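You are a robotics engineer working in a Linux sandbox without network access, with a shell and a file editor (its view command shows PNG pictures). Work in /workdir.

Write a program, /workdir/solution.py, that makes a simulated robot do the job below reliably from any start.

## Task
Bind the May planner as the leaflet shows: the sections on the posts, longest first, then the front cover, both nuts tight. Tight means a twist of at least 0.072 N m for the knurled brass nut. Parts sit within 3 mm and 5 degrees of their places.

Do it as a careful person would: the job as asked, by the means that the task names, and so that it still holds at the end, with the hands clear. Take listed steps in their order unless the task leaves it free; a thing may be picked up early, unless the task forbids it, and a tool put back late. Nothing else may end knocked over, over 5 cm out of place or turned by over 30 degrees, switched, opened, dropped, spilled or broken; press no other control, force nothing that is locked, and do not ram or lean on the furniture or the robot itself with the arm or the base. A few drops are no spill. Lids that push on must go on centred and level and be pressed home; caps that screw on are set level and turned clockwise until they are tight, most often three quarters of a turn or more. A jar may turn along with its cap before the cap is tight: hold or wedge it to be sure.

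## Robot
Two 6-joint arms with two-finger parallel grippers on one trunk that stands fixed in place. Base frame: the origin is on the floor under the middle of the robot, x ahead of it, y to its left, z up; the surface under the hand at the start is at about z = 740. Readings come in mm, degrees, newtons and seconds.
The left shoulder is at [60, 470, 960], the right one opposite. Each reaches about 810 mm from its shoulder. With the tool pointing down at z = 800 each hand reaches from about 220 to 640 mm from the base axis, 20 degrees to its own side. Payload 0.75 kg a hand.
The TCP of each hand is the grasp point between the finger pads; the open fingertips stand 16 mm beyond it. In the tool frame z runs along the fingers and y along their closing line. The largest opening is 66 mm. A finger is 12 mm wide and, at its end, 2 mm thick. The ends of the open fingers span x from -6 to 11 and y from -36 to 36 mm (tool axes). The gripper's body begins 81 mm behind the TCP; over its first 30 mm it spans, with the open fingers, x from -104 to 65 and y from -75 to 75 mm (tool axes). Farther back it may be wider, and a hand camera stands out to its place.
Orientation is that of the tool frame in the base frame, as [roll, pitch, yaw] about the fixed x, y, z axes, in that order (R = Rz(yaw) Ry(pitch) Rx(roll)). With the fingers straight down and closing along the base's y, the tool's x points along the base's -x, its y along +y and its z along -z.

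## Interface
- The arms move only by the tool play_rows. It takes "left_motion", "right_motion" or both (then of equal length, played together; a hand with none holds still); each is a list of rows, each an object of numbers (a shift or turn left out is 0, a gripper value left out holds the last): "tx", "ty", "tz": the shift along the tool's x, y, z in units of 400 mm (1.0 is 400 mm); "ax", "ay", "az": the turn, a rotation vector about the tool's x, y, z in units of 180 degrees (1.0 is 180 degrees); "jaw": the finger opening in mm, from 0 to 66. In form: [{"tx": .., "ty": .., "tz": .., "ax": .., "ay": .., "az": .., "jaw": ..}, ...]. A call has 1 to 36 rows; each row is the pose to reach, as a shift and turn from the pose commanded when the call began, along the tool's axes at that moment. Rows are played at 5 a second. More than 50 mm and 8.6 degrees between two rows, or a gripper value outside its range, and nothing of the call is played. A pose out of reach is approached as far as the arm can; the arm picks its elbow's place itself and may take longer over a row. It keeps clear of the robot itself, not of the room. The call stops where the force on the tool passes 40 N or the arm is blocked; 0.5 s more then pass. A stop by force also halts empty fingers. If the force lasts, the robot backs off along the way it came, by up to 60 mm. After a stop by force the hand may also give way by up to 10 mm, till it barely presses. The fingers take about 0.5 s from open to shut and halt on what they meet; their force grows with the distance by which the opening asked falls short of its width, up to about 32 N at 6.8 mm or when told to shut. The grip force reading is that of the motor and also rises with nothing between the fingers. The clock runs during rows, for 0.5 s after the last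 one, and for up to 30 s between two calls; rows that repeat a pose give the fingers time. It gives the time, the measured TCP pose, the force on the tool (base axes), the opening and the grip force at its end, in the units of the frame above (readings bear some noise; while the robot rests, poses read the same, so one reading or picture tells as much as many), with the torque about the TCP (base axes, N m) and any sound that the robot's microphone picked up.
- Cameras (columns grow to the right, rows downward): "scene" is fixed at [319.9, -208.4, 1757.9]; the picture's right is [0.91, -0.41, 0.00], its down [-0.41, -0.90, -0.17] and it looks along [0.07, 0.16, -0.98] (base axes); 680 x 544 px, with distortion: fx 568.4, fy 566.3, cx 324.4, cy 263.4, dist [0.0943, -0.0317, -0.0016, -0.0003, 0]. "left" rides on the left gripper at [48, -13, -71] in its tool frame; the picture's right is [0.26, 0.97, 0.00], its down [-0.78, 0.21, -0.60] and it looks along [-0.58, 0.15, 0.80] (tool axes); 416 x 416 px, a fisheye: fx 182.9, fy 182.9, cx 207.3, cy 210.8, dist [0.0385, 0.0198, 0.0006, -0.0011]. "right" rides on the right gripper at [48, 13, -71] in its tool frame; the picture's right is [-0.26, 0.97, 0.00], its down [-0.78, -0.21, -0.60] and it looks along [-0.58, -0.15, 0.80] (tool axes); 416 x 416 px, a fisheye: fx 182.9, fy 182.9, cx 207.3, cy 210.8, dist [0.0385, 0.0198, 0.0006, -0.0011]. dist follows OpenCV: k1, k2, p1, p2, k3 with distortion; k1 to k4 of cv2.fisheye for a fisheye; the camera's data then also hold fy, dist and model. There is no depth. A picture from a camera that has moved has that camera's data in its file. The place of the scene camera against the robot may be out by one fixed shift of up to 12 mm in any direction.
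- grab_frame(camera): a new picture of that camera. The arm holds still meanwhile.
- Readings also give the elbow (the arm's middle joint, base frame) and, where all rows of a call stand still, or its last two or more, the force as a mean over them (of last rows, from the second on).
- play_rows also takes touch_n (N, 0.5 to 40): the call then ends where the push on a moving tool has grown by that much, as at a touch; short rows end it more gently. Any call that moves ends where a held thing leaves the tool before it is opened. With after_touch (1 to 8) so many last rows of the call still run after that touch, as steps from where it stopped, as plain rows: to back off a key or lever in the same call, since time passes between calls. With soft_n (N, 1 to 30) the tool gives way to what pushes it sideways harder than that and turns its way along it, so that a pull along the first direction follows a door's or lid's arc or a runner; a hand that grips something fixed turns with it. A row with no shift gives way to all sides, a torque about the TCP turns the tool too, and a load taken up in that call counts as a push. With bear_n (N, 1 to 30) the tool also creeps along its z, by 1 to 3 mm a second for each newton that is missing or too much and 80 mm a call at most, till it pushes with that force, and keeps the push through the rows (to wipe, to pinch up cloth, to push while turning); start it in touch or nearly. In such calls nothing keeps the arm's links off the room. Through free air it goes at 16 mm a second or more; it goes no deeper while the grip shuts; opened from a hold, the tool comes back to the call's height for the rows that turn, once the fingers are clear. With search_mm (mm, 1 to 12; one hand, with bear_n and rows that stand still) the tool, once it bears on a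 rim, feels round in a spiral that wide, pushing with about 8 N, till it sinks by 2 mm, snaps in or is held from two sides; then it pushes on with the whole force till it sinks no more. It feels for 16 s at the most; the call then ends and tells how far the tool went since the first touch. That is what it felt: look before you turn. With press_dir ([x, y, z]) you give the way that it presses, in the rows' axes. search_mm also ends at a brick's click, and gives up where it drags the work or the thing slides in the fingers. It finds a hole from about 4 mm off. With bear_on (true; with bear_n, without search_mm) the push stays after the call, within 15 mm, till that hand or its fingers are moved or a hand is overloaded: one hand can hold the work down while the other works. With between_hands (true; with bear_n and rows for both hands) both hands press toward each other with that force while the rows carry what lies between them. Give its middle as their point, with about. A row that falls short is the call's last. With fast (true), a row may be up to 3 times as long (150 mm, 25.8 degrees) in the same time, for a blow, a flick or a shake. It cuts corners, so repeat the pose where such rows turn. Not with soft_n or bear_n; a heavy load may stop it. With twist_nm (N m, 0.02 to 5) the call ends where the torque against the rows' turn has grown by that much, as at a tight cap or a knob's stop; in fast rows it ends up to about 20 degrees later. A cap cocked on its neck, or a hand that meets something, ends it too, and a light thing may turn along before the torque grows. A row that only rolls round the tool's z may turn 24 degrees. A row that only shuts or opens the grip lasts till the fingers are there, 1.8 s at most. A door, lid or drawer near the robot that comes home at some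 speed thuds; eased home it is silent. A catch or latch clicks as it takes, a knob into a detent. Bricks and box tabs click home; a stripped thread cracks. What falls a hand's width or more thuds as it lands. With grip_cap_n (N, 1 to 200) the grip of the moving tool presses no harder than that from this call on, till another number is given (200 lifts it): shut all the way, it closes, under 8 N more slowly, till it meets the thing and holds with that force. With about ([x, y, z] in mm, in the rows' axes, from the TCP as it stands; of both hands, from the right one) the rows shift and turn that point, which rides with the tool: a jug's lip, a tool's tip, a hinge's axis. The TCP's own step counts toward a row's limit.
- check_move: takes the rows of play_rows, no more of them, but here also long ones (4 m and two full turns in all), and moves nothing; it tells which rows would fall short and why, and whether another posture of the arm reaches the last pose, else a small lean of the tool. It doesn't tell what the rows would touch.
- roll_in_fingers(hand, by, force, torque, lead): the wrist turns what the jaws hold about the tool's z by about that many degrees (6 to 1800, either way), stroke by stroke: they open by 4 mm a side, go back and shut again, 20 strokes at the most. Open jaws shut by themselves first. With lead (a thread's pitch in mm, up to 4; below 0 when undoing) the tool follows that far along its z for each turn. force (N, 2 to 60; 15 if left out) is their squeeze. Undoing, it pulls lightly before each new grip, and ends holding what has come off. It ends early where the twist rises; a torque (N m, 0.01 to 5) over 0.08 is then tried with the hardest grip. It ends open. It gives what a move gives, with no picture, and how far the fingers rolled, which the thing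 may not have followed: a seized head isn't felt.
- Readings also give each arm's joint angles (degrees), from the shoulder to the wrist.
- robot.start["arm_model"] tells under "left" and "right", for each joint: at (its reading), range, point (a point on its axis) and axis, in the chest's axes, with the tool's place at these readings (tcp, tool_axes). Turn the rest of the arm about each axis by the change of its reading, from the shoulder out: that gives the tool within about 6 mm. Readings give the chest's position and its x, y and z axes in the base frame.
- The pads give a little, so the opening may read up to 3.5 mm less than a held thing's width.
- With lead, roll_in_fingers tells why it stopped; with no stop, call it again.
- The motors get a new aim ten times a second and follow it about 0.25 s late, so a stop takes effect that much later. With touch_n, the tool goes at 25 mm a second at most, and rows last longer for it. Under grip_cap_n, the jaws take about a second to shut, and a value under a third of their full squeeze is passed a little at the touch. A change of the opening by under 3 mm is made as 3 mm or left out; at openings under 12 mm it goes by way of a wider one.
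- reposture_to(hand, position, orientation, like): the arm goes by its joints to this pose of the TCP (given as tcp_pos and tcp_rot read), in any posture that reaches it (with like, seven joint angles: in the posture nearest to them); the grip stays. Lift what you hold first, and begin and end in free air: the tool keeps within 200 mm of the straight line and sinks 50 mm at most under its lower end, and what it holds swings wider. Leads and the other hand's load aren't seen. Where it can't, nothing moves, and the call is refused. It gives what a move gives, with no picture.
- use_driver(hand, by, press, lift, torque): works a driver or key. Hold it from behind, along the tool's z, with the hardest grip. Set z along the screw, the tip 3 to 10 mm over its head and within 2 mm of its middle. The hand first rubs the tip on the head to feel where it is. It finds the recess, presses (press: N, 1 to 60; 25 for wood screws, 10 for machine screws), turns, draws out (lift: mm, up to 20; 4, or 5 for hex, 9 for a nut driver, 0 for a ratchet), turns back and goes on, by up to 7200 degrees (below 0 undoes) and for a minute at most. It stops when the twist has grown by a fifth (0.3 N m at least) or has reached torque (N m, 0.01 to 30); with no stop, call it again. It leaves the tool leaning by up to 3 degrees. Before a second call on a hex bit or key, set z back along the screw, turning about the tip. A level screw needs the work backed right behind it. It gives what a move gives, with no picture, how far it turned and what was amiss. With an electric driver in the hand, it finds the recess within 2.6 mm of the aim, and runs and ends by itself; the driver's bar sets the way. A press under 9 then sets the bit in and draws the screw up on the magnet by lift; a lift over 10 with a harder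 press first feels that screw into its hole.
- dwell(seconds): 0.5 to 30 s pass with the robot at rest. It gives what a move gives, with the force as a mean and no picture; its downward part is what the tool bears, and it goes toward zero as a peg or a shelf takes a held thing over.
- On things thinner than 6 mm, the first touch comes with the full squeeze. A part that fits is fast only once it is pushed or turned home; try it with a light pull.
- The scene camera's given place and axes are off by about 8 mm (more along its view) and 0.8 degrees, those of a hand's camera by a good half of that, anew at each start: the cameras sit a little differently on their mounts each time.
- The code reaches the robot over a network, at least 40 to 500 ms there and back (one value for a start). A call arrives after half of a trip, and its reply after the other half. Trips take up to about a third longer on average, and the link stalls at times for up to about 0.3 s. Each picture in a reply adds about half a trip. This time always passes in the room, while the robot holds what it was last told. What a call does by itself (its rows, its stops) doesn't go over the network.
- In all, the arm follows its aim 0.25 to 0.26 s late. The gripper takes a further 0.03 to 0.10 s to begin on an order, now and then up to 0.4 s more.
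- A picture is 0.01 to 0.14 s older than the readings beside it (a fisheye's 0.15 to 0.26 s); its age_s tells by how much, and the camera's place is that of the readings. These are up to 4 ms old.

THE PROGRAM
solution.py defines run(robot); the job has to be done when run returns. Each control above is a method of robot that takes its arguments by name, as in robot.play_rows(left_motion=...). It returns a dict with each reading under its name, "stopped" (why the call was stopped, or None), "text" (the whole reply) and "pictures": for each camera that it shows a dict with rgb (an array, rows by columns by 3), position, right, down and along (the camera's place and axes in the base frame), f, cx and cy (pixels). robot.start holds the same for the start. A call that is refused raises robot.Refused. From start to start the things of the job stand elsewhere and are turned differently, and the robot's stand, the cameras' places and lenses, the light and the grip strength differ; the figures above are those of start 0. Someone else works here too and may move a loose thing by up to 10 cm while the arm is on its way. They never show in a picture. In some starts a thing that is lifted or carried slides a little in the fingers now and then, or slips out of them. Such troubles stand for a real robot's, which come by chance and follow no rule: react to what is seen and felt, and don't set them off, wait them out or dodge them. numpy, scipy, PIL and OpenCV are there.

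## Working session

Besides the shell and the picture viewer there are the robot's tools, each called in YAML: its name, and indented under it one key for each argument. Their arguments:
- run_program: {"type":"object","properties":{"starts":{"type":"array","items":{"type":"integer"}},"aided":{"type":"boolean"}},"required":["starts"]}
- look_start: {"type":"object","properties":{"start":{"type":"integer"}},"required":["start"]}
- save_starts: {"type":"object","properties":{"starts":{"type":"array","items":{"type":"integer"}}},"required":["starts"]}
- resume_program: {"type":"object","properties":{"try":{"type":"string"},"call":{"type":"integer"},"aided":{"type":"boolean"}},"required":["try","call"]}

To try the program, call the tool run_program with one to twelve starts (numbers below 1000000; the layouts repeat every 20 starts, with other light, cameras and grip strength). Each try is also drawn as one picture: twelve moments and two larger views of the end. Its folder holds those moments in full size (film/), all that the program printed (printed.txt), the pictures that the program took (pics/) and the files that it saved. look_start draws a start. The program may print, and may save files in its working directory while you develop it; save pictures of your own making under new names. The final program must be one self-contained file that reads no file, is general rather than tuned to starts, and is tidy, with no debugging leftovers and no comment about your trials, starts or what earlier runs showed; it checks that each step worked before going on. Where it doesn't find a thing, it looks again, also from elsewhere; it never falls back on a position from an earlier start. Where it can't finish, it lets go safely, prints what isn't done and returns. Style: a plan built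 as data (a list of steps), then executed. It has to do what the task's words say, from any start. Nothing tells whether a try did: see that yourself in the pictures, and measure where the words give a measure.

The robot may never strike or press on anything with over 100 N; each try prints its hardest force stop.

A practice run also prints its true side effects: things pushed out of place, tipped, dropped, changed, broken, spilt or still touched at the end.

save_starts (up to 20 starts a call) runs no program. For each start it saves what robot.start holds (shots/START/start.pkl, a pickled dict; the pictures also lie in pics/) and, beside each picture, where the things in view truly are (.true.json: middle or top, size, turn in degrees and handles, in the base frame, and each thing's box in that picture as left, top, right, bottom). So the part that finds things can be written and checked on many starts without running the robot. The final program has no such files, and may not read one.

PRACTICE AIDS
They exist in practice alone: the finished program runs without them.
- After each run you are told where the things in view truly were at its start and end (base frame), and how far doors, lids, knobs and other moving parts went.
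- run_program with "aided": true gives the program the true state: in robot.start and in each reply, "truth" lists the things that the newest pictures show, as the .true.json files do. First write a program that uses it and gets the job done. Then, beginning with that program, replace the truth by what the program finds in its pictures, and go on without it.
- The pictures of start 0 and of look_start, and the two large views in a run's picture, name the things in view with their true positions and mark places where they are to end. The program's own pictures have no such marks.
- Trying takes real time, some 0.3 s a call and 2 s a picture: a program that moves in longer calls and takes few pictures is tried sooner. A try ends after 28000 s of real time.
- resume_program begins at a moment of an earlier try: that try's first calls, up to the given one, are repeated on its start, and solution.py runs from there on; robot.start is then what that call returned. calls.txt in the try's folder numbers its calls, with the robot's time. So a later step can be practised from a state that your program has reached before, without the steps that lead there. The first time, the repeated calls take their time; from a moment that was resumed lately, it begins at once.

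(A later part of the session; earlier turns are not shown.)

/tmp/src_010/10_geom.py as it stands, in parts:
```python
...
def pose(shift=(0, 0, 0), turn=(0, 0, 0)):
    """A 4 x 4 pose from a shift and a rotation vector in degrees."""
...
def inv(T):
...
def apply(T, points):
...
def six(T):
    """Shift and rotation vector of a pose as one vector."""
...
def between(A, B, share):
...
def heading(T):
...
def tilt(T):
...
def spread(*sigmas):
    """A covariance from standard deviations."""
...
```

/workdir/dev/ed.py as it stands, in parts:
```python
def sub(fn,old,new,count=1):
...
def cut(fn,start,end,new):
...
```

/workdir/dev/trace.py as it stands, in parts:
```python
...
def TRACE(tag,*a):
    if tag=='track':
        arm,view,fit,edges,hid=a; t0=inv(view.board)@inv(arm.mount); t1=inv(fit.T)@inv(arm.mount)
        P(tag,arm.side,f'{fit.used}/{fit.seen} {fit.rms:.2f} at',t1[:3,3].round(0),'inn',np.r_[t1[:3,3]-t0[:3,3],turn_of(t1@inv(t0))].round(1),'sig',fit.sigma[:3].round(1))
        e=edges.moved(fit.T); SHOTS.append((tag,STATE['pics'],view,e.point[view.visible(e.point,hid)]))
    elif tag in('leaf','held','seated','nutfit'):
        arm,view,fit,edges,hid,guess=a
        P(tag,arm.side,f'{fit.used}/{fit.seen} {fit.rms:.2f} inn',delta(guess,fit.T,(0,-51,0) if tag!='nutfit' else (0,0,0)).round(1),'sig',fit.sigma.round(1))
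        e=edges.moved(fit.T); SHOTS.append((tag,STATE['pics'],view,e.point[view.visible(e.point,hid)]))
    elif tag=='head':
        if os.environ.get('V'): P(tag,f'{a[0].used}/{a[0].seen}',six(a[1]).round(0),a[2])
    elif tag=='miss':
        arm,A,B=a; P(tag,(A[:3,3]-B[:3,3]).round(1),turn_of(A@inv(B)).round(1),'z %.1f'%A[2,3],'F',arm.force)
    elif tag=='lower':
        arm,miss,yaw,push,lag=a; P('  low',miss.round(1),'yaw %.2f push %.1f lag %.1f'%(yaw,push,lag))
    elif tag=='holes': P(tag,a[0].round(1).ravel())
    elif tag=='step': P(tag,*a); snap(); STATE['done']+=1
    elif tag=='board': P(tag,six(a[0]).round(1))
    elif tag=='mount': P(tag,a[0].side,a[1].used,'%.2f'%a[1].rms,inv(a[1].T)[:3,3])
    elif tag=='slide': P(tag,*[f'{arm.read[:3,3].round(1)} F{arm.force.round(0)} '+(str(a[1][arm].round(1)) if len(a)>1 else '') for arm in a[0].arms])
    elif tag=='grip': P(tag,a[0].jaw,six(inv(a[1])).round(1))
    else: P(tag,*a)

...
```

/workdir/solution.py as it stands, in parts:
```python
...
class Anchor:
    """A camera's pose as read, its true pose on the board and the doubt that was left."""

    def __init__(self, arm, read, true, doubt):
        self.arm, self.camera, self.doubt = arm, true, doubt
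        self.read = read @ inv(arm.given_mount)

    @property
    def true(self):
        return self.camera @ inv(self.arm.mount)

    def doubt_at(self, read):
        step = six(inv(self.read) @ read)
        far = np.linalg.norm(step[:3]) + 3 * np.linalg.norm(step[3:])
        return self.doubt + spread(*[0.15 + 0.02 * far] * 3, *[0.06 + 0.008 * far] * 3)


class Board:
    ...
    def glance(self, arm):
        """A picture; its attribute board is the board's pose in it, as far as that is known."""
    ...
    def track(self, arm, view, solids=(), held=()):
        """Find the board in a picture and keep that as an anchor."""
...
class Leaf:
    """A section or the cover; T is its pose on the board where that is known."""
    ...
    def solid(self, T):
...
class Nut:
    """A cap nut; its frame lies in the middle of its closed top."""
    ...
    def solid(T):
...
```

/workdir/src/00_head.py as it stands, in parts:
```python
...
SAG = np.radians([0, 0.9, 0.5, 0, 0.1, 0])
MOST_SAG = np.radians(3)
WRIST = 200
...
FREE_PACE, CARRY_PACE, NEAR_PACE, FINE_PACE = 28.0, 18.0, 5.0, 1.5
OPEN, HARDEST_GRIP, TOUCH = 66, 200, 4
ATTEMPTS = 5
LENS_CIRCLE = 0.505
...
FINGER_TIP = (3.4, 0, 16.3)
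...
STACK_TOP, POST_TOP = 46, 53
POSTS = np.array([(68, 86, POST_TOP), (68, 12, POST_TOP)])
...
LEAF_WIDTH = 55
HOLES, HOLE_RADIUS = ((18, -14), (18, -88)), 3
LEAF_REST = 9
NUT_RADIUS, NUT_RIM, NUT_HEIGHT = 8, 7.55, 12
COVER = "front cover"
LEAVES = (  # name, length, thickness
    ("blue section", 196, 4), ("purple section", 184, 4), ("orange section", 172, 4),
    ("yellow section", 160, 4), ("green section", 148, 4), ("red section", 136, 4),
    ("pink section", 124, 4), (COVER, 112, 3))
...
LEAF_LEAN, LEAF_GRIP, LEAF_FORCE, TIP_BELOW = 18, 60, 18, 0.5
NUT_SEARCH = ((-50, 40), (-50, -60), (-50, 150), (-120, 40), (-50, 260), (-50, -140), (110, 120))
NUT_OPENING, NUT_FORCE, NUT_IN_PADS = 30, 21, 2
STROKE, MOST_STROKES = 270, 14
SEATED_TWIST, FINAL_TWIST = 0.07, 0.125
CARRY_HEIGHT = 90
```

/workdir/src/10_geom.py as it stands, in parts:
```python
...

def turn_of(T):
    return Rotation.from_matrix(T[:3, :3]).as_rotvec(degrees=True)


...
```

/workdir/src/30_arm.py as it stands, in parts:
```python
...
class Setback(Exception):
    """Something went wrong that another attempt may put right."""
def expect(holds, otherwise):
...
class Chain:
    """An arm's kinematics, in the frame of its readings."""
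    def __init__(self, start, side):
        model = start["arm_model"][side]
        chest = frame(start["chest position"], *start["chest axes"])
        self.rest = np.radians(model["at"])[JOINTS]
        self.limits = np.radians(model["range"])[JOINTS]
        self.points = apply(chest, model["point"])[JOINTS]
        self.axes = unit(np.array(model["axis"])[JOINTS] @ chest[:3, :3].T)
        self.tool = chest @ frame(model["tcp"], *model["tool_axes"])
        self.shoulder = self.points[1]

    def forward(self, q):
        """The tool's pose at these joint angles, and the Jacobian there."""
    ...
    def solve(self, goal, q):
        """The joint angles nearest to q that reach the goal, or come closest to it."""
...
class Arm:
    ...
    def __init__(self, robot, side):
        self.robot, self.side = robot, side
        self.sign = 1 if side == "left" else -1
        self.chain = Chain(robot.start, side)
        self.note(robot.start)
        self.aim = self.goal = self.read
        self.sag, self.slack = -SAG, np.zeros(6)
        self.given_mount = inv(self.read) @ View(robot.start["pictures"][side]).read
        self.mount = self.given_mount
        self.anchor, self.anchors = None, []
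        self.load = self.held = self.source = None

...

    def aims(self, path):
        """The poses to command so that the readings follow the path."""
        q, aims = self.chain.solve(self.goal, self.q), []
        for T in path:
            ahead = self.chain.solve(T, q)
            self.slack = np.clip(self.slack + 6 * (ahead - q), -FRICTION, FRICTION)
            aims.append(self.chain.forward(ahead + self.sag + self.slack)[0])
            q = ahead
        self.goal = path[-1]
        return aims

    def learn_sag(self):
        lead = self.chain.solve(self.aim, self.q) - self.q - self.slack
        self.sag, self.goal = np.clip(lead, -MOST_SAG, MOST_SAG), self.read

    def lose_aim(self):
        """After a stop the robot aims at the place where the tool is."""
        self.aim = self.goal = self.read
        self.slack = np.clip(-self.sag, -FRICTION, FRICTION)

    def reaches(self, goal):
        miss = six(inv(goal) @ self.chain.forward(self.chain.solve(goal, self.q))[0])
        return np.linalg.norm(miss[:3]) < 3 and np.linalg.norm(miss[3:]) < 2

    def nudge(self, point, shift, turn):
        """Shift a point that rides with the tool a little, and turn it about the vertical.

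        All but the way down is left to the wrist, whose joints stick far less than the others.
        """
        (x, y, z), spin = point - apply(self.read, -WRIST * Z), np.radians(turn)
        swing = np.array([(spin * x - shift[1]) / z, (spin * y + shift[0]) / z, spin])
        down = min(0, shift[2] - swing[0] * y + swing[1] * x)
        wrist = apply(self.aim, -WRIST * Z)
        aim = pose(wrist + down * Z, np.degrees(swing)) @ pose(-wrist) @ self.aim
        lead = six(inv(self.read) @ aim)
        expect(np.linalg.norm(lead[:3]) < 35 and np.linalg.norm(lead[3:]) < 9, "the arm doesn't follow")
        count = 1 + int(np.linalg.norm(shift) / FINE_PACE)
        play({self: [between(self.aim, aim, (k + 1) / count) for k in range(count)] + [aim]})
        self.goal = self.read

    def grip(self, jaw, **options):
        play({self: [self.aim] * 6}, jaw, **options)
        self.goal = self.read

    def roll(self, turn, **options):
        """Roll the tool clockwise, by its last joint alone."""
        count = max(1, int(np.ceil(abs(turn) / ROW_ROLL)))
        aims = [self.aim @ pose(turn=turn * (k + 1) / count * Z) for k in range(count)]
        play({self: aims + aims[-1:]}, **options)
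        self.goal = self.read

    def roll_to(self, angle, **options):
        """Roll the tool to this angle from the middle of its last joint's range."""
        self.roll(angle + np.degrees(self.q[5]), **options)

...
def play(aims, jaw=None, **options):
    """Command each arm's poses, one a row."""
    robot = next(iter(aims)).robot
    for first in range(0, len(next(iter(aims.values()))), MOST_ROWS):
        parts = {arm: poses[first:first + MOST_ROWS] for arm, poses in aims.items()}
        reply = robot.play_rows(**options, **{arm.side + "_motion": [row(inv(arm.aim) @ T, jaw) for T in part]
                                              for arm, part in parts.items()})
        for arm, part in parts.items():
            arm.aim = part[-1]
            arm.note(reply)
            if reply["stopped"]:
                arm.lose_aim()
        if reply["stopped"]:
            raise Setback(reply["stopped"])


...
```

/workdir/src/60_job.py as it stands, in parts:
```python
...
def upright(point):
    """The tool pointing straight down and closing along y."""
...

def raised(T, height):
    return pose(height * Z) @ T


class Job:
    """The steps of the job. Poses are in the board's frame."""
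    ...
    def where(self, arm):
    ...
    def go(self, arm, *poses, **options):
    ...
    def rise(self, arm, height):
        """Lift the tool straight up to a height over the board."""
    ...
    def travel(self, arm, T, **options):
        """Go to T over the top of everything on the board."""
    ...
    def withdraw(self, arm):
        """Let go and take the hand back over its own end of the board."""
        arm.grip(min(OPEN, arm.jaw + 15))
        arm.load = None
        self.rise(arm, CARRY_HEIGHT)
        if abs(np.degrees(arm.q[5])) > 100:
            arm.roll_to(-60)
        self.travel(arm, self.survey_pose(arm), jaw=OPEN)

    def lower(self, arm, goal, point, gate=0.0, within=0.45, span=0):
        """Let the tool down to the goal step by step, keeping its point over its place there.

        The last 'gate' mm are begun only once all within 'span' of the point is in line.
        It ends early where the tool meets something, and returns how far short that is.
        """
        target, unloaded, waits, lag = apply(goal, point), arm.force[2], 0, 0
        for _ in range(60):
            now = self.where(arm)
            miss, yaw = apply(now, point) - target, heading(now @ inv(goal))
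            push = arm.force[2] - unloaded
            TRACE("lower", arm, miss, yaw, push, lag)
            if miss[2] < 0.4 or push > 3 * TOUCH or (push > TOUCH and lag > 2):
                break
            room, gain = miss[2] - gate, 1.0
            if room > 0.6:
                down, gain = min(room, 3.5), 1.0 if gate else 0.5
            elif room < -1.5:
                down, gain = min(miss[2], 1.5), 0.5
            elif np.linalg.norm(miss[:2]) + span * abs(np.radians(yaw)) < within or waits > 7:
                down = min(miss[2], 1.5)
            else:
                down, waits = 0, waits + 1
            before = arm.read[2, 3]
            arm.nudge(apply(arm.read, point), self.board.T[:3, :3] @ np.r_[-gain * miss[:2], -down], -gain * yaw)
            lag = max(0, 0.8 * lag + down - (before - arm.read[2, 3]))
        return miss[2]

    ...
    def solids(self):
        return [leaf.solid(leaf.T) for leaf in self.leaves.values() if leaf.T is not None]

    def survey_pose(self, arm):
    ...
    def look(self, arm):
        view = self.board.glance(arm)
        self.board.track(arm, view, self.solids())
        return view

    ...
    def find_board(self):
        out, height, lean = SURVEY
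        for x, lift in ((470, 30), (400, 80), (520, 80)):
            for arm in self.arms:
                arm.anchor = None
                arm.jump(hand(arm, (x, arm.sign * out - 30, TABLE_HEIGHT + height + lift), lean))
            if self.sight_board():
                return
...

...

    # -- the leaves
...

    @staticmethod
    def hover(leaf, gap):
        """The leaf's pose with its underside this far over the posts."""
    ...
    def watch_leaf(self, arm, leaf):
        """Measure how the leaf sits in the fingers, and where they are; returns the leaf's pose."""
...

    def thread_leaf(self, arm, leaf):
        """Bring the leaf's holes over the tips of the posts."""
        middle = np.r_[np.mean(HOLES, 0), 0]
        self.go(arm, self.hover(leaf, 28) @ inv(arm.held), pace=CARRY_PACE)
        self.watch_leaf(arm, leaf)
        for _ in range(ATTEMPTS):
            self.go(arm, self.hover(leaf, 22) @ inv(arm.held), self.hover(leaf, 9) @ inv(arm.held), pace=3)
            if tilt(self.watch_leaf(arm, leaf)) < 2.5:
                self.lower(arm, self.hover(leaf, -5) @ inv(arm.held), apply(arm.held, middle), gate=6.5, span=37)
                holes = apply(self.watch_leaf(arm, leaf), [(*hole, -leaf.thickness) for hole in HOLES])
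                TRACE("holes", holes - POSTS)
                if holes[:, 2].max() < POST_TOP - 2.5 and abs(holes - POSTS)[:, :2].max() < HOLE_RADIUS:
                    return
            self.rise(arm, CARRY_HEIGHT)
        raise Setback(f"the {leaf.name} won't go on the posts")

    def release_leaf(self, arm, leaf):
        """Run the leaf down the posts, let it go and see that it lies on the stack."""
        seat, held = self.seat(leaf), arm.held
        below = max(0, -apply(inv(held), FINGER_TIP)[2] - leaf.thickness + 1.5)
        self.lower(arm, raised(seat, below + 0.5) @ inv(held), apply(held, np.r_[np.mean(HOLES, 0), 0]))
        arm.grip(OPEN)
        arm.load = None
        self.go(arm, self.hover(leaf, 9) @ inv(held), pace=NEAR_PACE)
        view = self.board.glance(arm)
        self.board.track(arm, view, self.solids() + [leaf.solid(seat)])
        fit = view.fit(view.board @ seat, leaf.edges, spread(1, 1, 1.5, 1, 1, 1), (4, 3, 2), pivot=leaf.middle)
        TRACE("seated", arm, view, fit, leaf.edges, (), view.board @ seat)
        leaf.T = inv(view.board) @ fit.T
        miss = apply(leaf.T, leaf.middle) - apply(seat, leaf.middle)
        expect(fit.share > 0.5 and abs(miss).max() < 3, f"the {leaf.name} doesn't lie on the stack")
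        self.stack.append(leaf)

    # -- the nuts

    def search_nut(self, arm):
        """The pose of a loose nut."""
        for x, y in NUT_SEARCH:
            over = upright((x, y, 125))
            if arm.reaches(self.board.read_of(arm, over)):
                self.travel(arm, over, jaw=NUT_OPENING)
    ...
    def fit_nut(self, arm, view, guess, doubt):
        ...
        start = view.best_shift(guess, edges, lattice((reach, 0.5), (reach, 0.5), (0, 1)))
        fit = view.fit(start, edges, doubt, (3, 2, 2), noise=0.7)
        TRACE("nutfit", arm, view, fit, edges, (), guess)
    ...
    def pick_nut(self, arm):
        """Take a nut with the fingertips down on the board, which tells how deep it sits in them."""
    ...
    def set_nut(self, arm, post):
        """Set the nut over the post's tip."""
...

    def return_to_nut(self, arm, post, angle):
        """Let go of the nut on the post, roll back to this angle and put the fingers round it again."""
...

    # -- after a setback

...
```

View /tmp/m.png

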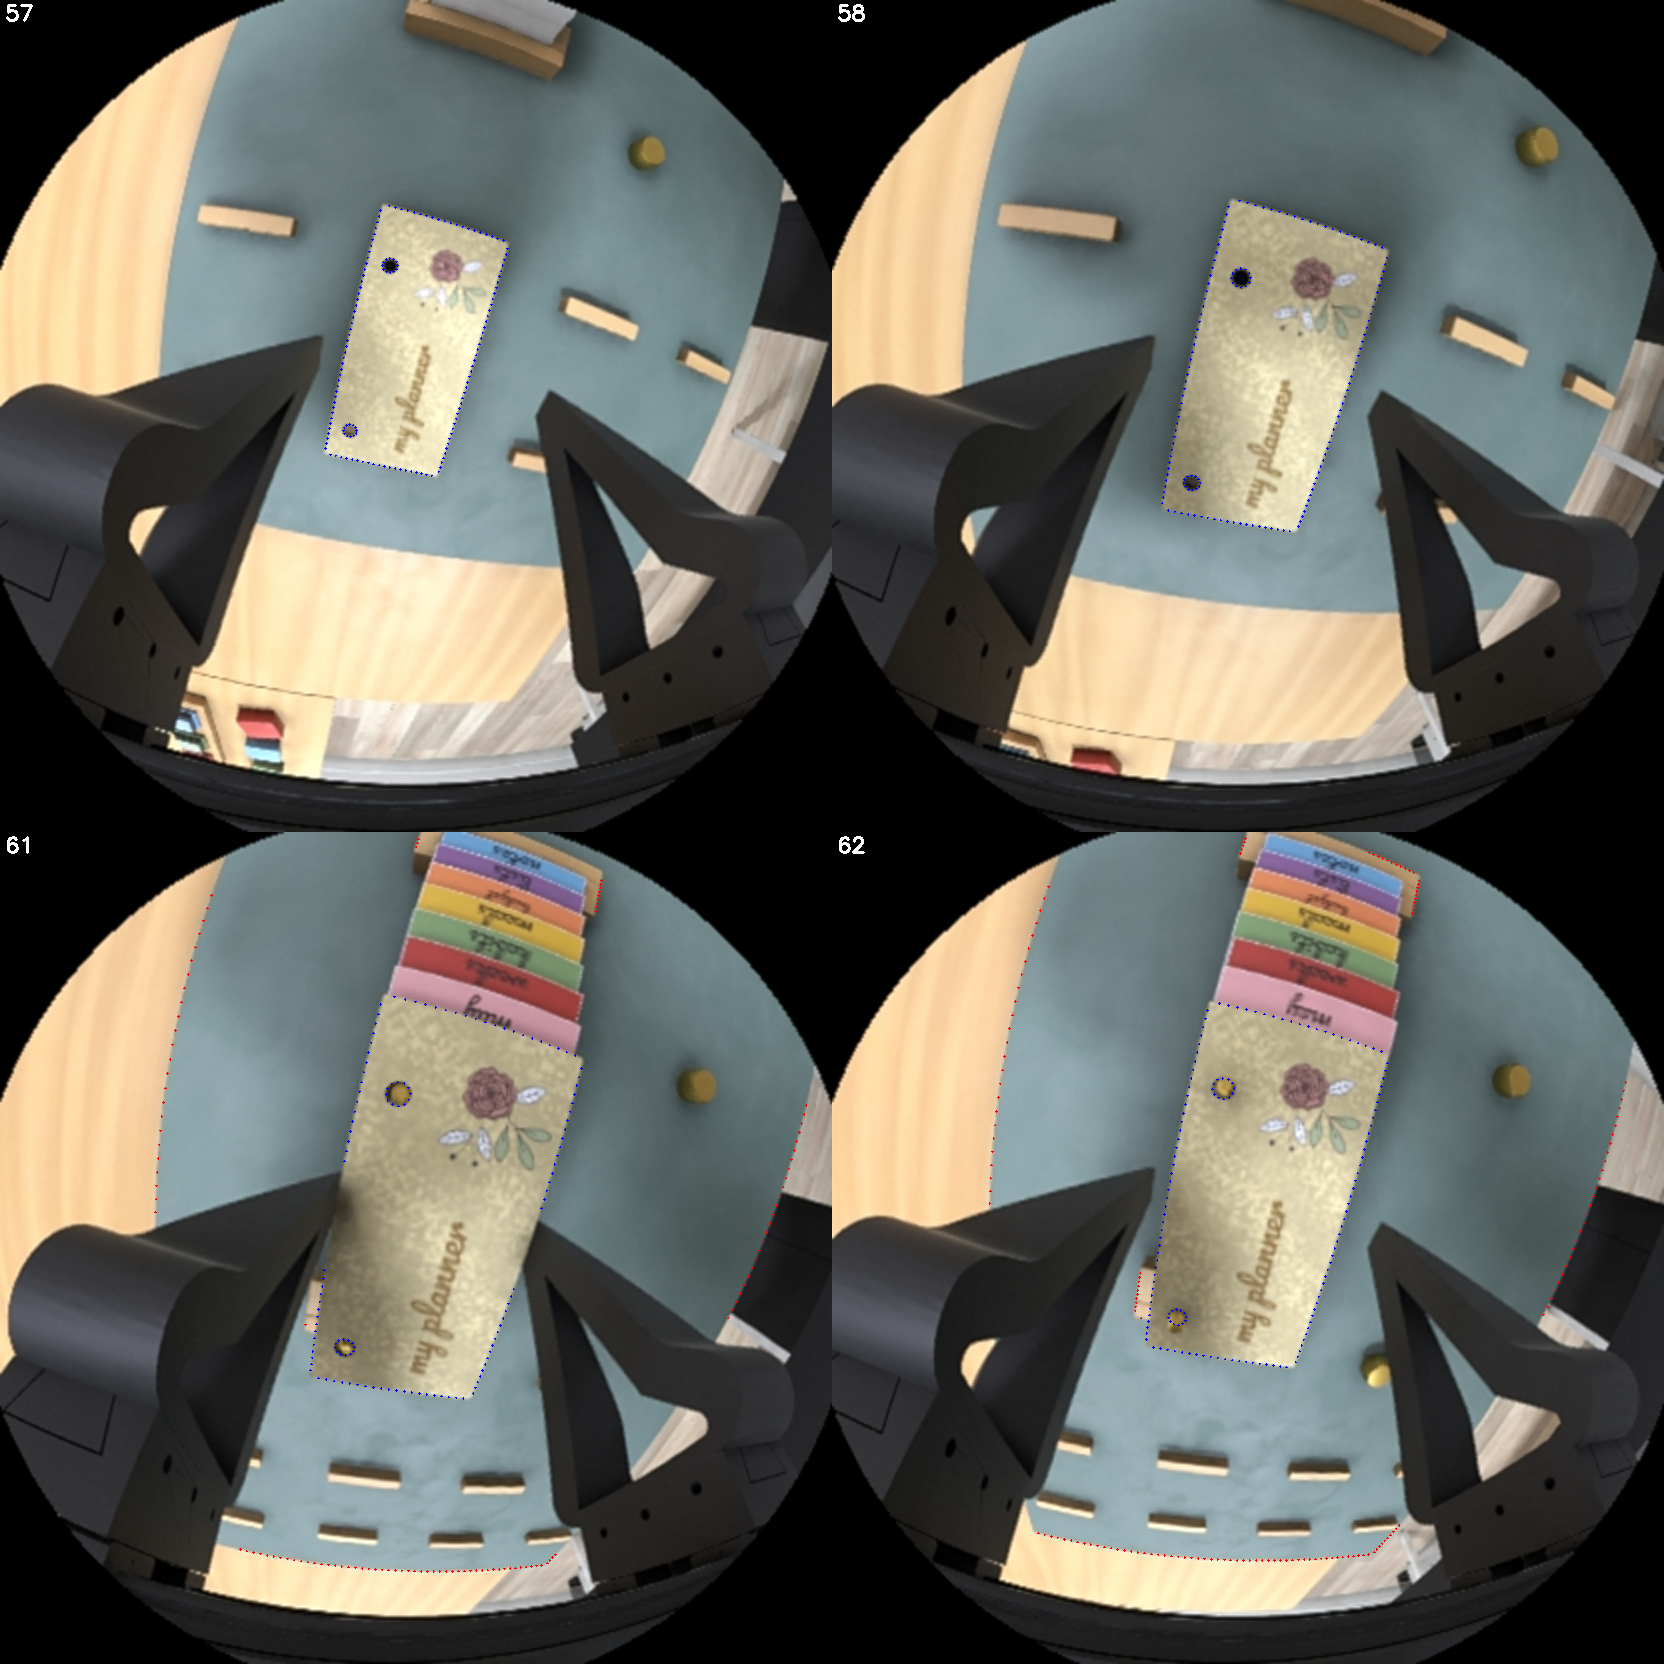

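```bash
cd /workdir; python - <<'E'
exec(open('/workdir/dev/ed.py').read())
sub('00_head.py','NUT_RADIUS, NUT_RIM, NUT_HEIGHT = 8, 7.55, 12','NUT_RADIUS, NUT_RIM, NUT_HEIGHT = 8, 7.05, 12')
sub('00_head.py','NUT_SEARCH = (','WIGGLES = (2, 3, 4, 5, 6, 6, 6, 6)\nNUT_SEARCH = (')
sub('00_head.py','ATTEMPTS = 5','ATTEMPTS = 6')
# arm
sub('30_arm.py','''        self.shoulder = self.points[1]
''','''        self.shoulder = self.points[1]
        self.spin = np.sign(self.axes[5] @ self.tool[:3, 2])
''')
sub('30_arm.py','''        self.sag, self.slack = -SAG, np.zeros(6)
        self.given_mount''','''        self.sag, self.slack, self.unloaded = -SAG, np.zeros(6), self.force[2]
        self.given_mount''')
sub('30_arm.py','''    def aims(self, path):''','''    @property
    def push(self):
        return self.force[2] - self.unloaded

    @property
    def rolled(self):
        """How far the last joint is turned clockwise from the middle of its range."""
        return self.chain.spin * np.degrees(self.q[5])

    def aims(self, path):''')
cut('30_arm.py','    def learn_sag(self):','    def reaches(self','''    def learn_sag(self):
        lead = self.chain.solve(self.aim, self.q) - self.q - self.slack
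        self.sag, self.goal, self.unloaded = np.clip(lead, -MOST_SAG, MOST_SAG), self.read, self.force[2]

    def halt(self):
        """After a stop the robot holds the tool where it is."""
        self.aim, self.goal = self.chain.forward(self.q + self.sag + self.slack)[0], self.read

''')
sub('30_arm.py','arm.lose_aim()','arm.halt()')
cut('30_arm.py','    def nudge(self','    def grip(self','''    def swing(self, point, shift, turn):
        """The turn about the wrist that shifts a point sideways and turns it about the vertical."""
        (x, y, z), spin = point - apply(self.read, -WRIST * Z), np.radians(turn)
        wrist = apply(self.aim, -WRIST * Z)
        return pose(wrist, np.degrees([(spin * x - shift[1]) / z, (spin * y + shift[0]) / z, spin])) @ pose(-wrist)

    def nudge(self, point, shift, turn, wiggle=0):
        """Shift a point that rides with the tool a little, and turn it about the vertical.

        All but the way down is left to the wrist, whose joints stick far less than the others.
        With wiggle, the point weaves by that many mm to all sides on its way.
        """
        swing = self.swing(point, shift, turn)
        aim = raised(swing @ self.aim, min(0, shift[2] - (apply(swing, point) - point)[2]))
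        lead = six(inv(self.read) @ aim)
        expect(np.linalg.norm(lead[:3]) < 40 and np.linalg.norm(lead[3:]) < 9, "the arm doesn't follow")
        count, aims = 24 if wiggle else 1 + int(np.linalg.norm(shift) / FINE_PACE), []
        for share in np.arange(1, count + 1) / count:
            x, y, yaw = wiggle * np.array([1, 0.7, 0.15]) * np.sin(np.pi * share * np.array([8, 3, 5]))
            aims.append(self.swing(point, (x, y), yaw) @ between(self.aim, aim, share))
        play({self: aims + [aim]})
        self.goal = self.read

''')
sub('30_arm.py','''        """Roll the tool to this angle from the middle of its last joint's range."""
        self.roll(angle + np.degrees(self.q[5]), **options)''','''        self.roll(angle - self.rolled, **options)''')
sub('60_job.py','''def raised(T, height):
    return pose(height * Z) @ T


''','')
sub('10_geom.py','def turn_of(T):','''def raised(T, height):
    return pose(height * Z) @ T


def turn_of(T):''')
sub('60_job.py','''        if abs(np.degrees(arm.q[5])) > 100:
            arm.roll_to(-60)
''','''        if arm.sign * arm.rolled > 0:
            arm.roll_to(-60 * arm.sign)
''')
sub('60_job.py','''        target, unloaded, waits, lag = apply(goal, point), arm.force[2], 0, 0''','''        target, waits, lag = apply(goal, point), 0, 0''')
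sub('60_job.py','''            push = arm.force[2] - unloaded
            TRACE("lower", arm, miss, yaw, push, lag)
            if miss[2] < 0.4 or push > 3 * TOUCH or (push > TOUCH and lag > 2):''','''            TRACE("lower", arm, miss, yaw, arm.push, lag)
            if miss[2] < 0.4 or arm.push > 3 * TOUCH or (arm.push > TOUCH and lag > 2):''')
sub('60_job.py','''        return [leaf.solid(leaf.T) for leaf in self.leaves.values() if leaf.T is not None]
''','''        return ([leaf.solid(leaf.T) for leaf in self.leaves.values() if leaf.T is not None]
                + [Nut.solid(pose((*POSTS[number, :2], STACK_TOP + NUT_HEIGHT))) for number in self.capped])
''')
cut('60_job.py','    def thread_leaf(self','    # -- the nuts','''    def thread_leaf(self, arm, leaf):
        """Bring the leaf's holes over the tips of the posts and on to their shanks."""
        self.go(arm, self.hover(leaf, 28) @ inv(arm.held), pace=CARRY_PACE)
        self.watch_leaf(arm, leaf)
        for _ in range(3):
            self.go(arm, self.hover(leaf, 22) @ inv(arm.held), self.hover(leaf, 9) @ inv(arm.held), pace=3)
            if tilt(self.watch_leaf(arm, leaf)) < 2.5:
                self.lower(arm, self.hover(leaf, -4) @ inv(arm.held), apply(arm.held, BETWEEN_HOLES), 5.5, span=37)
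                if self.ease_leaf(arm, leaf):
                    return
            self.rise(arm, CARRY_HEIGHT)
        raise Setback(f"the {leaf.name} won't go on the posts")

    def ease_leaf(self, arm, leaf):
        """Wiggle the leaf under a light push past the step below the posts' tips; tells whether it went.

        The cover's seat lies too close under the step to tell the two apart, so it gets all wiggles.
        """
        for size in WIGGLES:
            T = self.watch_leaf(arm, leaf)
            miss = apply(T, [(*hole, -leaf.thickness) for hole in HOLES]) - POSTS
            height = POST_TOP + miss[:, 2].max()
            TRACE("holes", miss, arm.push)
            if height > POST_TOP - 1 and size > WIGGLES[1] or abs(miss[:, :2]).max() > HOLE_RADIUS:
                return False
            if height < STACK_TOP - 1:
                return True
            shift = np.r_[-0.5 * miss[:, :2].mean(0), -3.5 * (arm.push < TOUCH and tilt(T) < 3.5)]
            arm.nudge(apply(arm.read @ arm.held, BETWEEN_HOLES), self.board.T[:3, :3] @ shift, -0.5 * heading(T), size)
        return leaf.name == COVER and height < STACK_TOP + 3

    def release_leaf(self, arm, leaf):
        """Run the leaf down the posts, let it go and see that it lies on the stack."""
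        seat, held, point = self.seat(leaf), arm.held, apply(arm.held, BETWEEN_HOLES)
        fingers = max(0, 1.5 - apply(inv(held), FINGER_TIP)[2] - leaf.thickness)
        for size in WIGGLES:
            if self.lower(arm, raised(seat, fingers + 0.5) @ inv(held), point) < 3:
                break
            arm.nudge(apply(arm.read, point), np.zeros(3), 0, size)
        else:
            raise Setback(f"the {leaf.name} jams on the posts")
        arm.grip(OPEN)
        arm.load = None
        self.go(arm, self.hover(leaf, 9) @ inv(held), pace=NEAR_PACE)
        view, hanging = self.board.glance(arm), self.hanging(leaf)
        self.board.track(arm, view, self.solids() + [leaf.solid(seat), leaf.solid(hanging)])
        fit = max((view.fit(view.board @ T, leaf.edges, doubt, (4, 3, 2), pivot=leaf.middle)
                   for T, doubt in ((seat, spread(1, 1, 1.5, 1, 1, 1)), (hanging, spread(1, 1, 3, 2, 4, 1)))),
                  key=lambda fit: fit.used)
        TRACE("seated", arm, view, fit, leaf.edges, (), view.board @ seat)
        leaf.T = inv(view.board) @ fit.T
        miss = apply(leaf.T, leaf.middle) - apply(seat, leaf.middle)
        expect(fit.share > 0.5 and abs(miss).max() < 3 and tilt(leaf.T) < 2.8,
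               f"the {leaf.name} doesn't lie on the stack")
        self.stack.append(leaf)

''')
sub('60_job.py','''    @staticmethod
    def grasp(arm, leaf):''','''    def hanging(self, leaf):
        """The leaf's pose if it is caught on the posts' steps and droops on its other side."""
        gap = STACK_TOP + leaf.thickness - self.seat(leaf)[2, 3]
        droop = min(MOST_DROOP, np.degrees(gap / (LEAF_WIDTH / 2 + BETWEEN_HOLES[0])))
        return raised(self.seat(leaf), gap) @ pose(BETWEEN_HOLES, -droop * Y) @ pose(-BETWEEN_HOLES)

    @staticmethod
    def grasp(arm, leaf):''')
sub('00_head.py','LEAF_REST = 9','BETWEEN_HOLES = np.r_[np.mean(HOLES, 0), 0]\nLEAF_REST, MOST_DROOP = 9, 16')
# nuts
sub('60_job.py','(3, 2, 2), noise=0.7)','(3, 2, 2), noise=0.6)')
sub('60_job.py','''            view = self.board.glance(arm)
            T = inv(view.board) @ self.fit_nut''','''            view = self.look(arm)
            T = inv(view.board) @ self.fit_nut''')
cut('60_job.py','    def return_to_nut(self','    # -- after a setback','''    def return_to_nut(self, arm, post):
        """Let go of the nut on the post, roll back and put the open fingers round it again."""
        arm.grip(NUT_OPENING)
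        arm.roll_to(-STROKE / 2)
        point, target = np.array([NUT_IN_PADS, 0, FINGER_TIP[2]]), np.r_[post[:2], STACK_TOP + 3]
        for _ in range(8):
            now = self.where(arm)
            miss = apply(now, point) - target
            TRACE("  centre", miss.round(1))
            if miss[2] < -2 or np.linalg.norm(miss[:2]) > 5:
                self.go(arm, pose((*-miss[:2], max(0, 1 - miss[2]))) @ now, pace=2)
            elif miss[2] > 2.5:
                self.lower(arm, pose(Z - miss) @ now, point)
            elif np.linalg.norm(miss[:2]) > 1:
                arm.nudge(apply(arm.read, point), self.board.T[:3, :3] @ np.r_[-miss[:2], 0], 0)
            else:
                break
        expect(abs(miss).max() < 4, "the fingers don't get round the nut")

    @staticmethod
    def grip_nut(arm, force):
        """Shut the fingers; tells whether they met a nut."""
        arm.grip(NUT_RADIUS - 2, grip_cap_n=force)
        return abs(arm.jaw - Nut.width) < 3

    def tighten_nut(self, arm):
        """Turn on by small steps; tells whether the nut took the full twist, over the joint's own friction."""
        twists = []
        for _ in range(6):
            arm.roll(1.5, rest=3)
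            twists.append(arm.twist)
        friction = np.mean(twists[1:])
        expect(self.grip_nut(arm, HARDEST_GRIP), "the fingers missed the nut on its post")
        for _ in range(24):
            arm.roll(2, rest=3)
            twists.append(arm.twist)
            if np.mean(twists[-3:]) - friction >= FINAL_TWIST:
                TRACE("twists", np.round(twists, 2))
                return True
        TRACE("twists", np.round(twists, 2))
        return False

    def fasten(self, number):
        arm, post = self.left, POSTS[number]
        if number in self.capped:
            self.travel(arm, upright(post + 30 * Z), jaw=NUT_OPENING)
            self.look(arm)
            self.return_to_nut(arm, post)
            if not self.grip_nut(arm, NUT_FORCE):
                self.capped.discard(number)
                raise Setback("the nut has come off its post")
        else:
            self.pick_nut(arm)
            self.set_nut(arm, post)
            self.capped.add(number)
        for _ in range(MOST_STROKES):
            try:
                arm.roll_to(STROKE / 2, twist_nm=SEATED_TWIST)
                TRACE("stroke", arm.jaw, arm.twist, arm.force)
            except Setback:
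                TRACE("stroke stopped", arm.jaw, arm.twist, arm.rolled.round())
                self.return_to_nut(arm, post)
                if self.tighten_nut(arm):
                    self.withdraw(arm)
                    return
            self.return_to_nut(arm, post)
            expect(self.grip_nut(arm, NUT_FORCE), "the fingers missed the nut on its post")
        raise Setback("the nut doesn't get tight")

''')
sub('30_arm.py','def roll(self, turn, **options):','def roll(self, turn, rest=1, **options):')
sub('30_arm.py','play({self: aims + aims[-1:]}, **options)','play({self: aims + aims[-1:] * rest}, **options)')
sub('60_job.py','''        for arm in self.arms:
            if arm.load and''','''        for arm in self.arms:
            arm.goal = arm.read
            if arm.load and''')
E
sed -i "s/elif tag=='holes': P(tag,a\[0\].round(1).ravel())/elif tag=='holes': P(tag,a[0].round(1).ravel(),'push %.1f'%a[1])/" dev/trace.py
python dev/build.py; python - <<'E'
exec(open('/workdir/dev/lib.py').read())
s=pickle.load(open('/workdir/shots/0/start.pkl','rb'))
for side in('left','right'): print(Chain(s,side).spin, np.degrees(Chain(s,side).limits).round().tolist())
class J: stack=[]
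j=Job.__new__(Job); j.stack=[]; l=Leaf(*LEAVES[0]); print(apply(j.hanging(l),[(18,-14,-4),(-27.5,0,-4)]))
E
python -m pyflakes solution.py 2>/dev/null | head
```

```text
-1.0 [[-175.0, 175.0], [-104.0, 70.0], [2.0, 178.0], [-175.0, 175.0], [-105.0, 126.0], [-175.0, 175.0]]
1.0 [[-175.0, 175.0], [-104.0, 70.0], [2.0, 178.0], [-175.0, 175.0], [-105.0, 126.0], [-175.0, 175.0]]
[[ 69.1   86.    46.15]
 [ 25.37 100.    33.61]]
```

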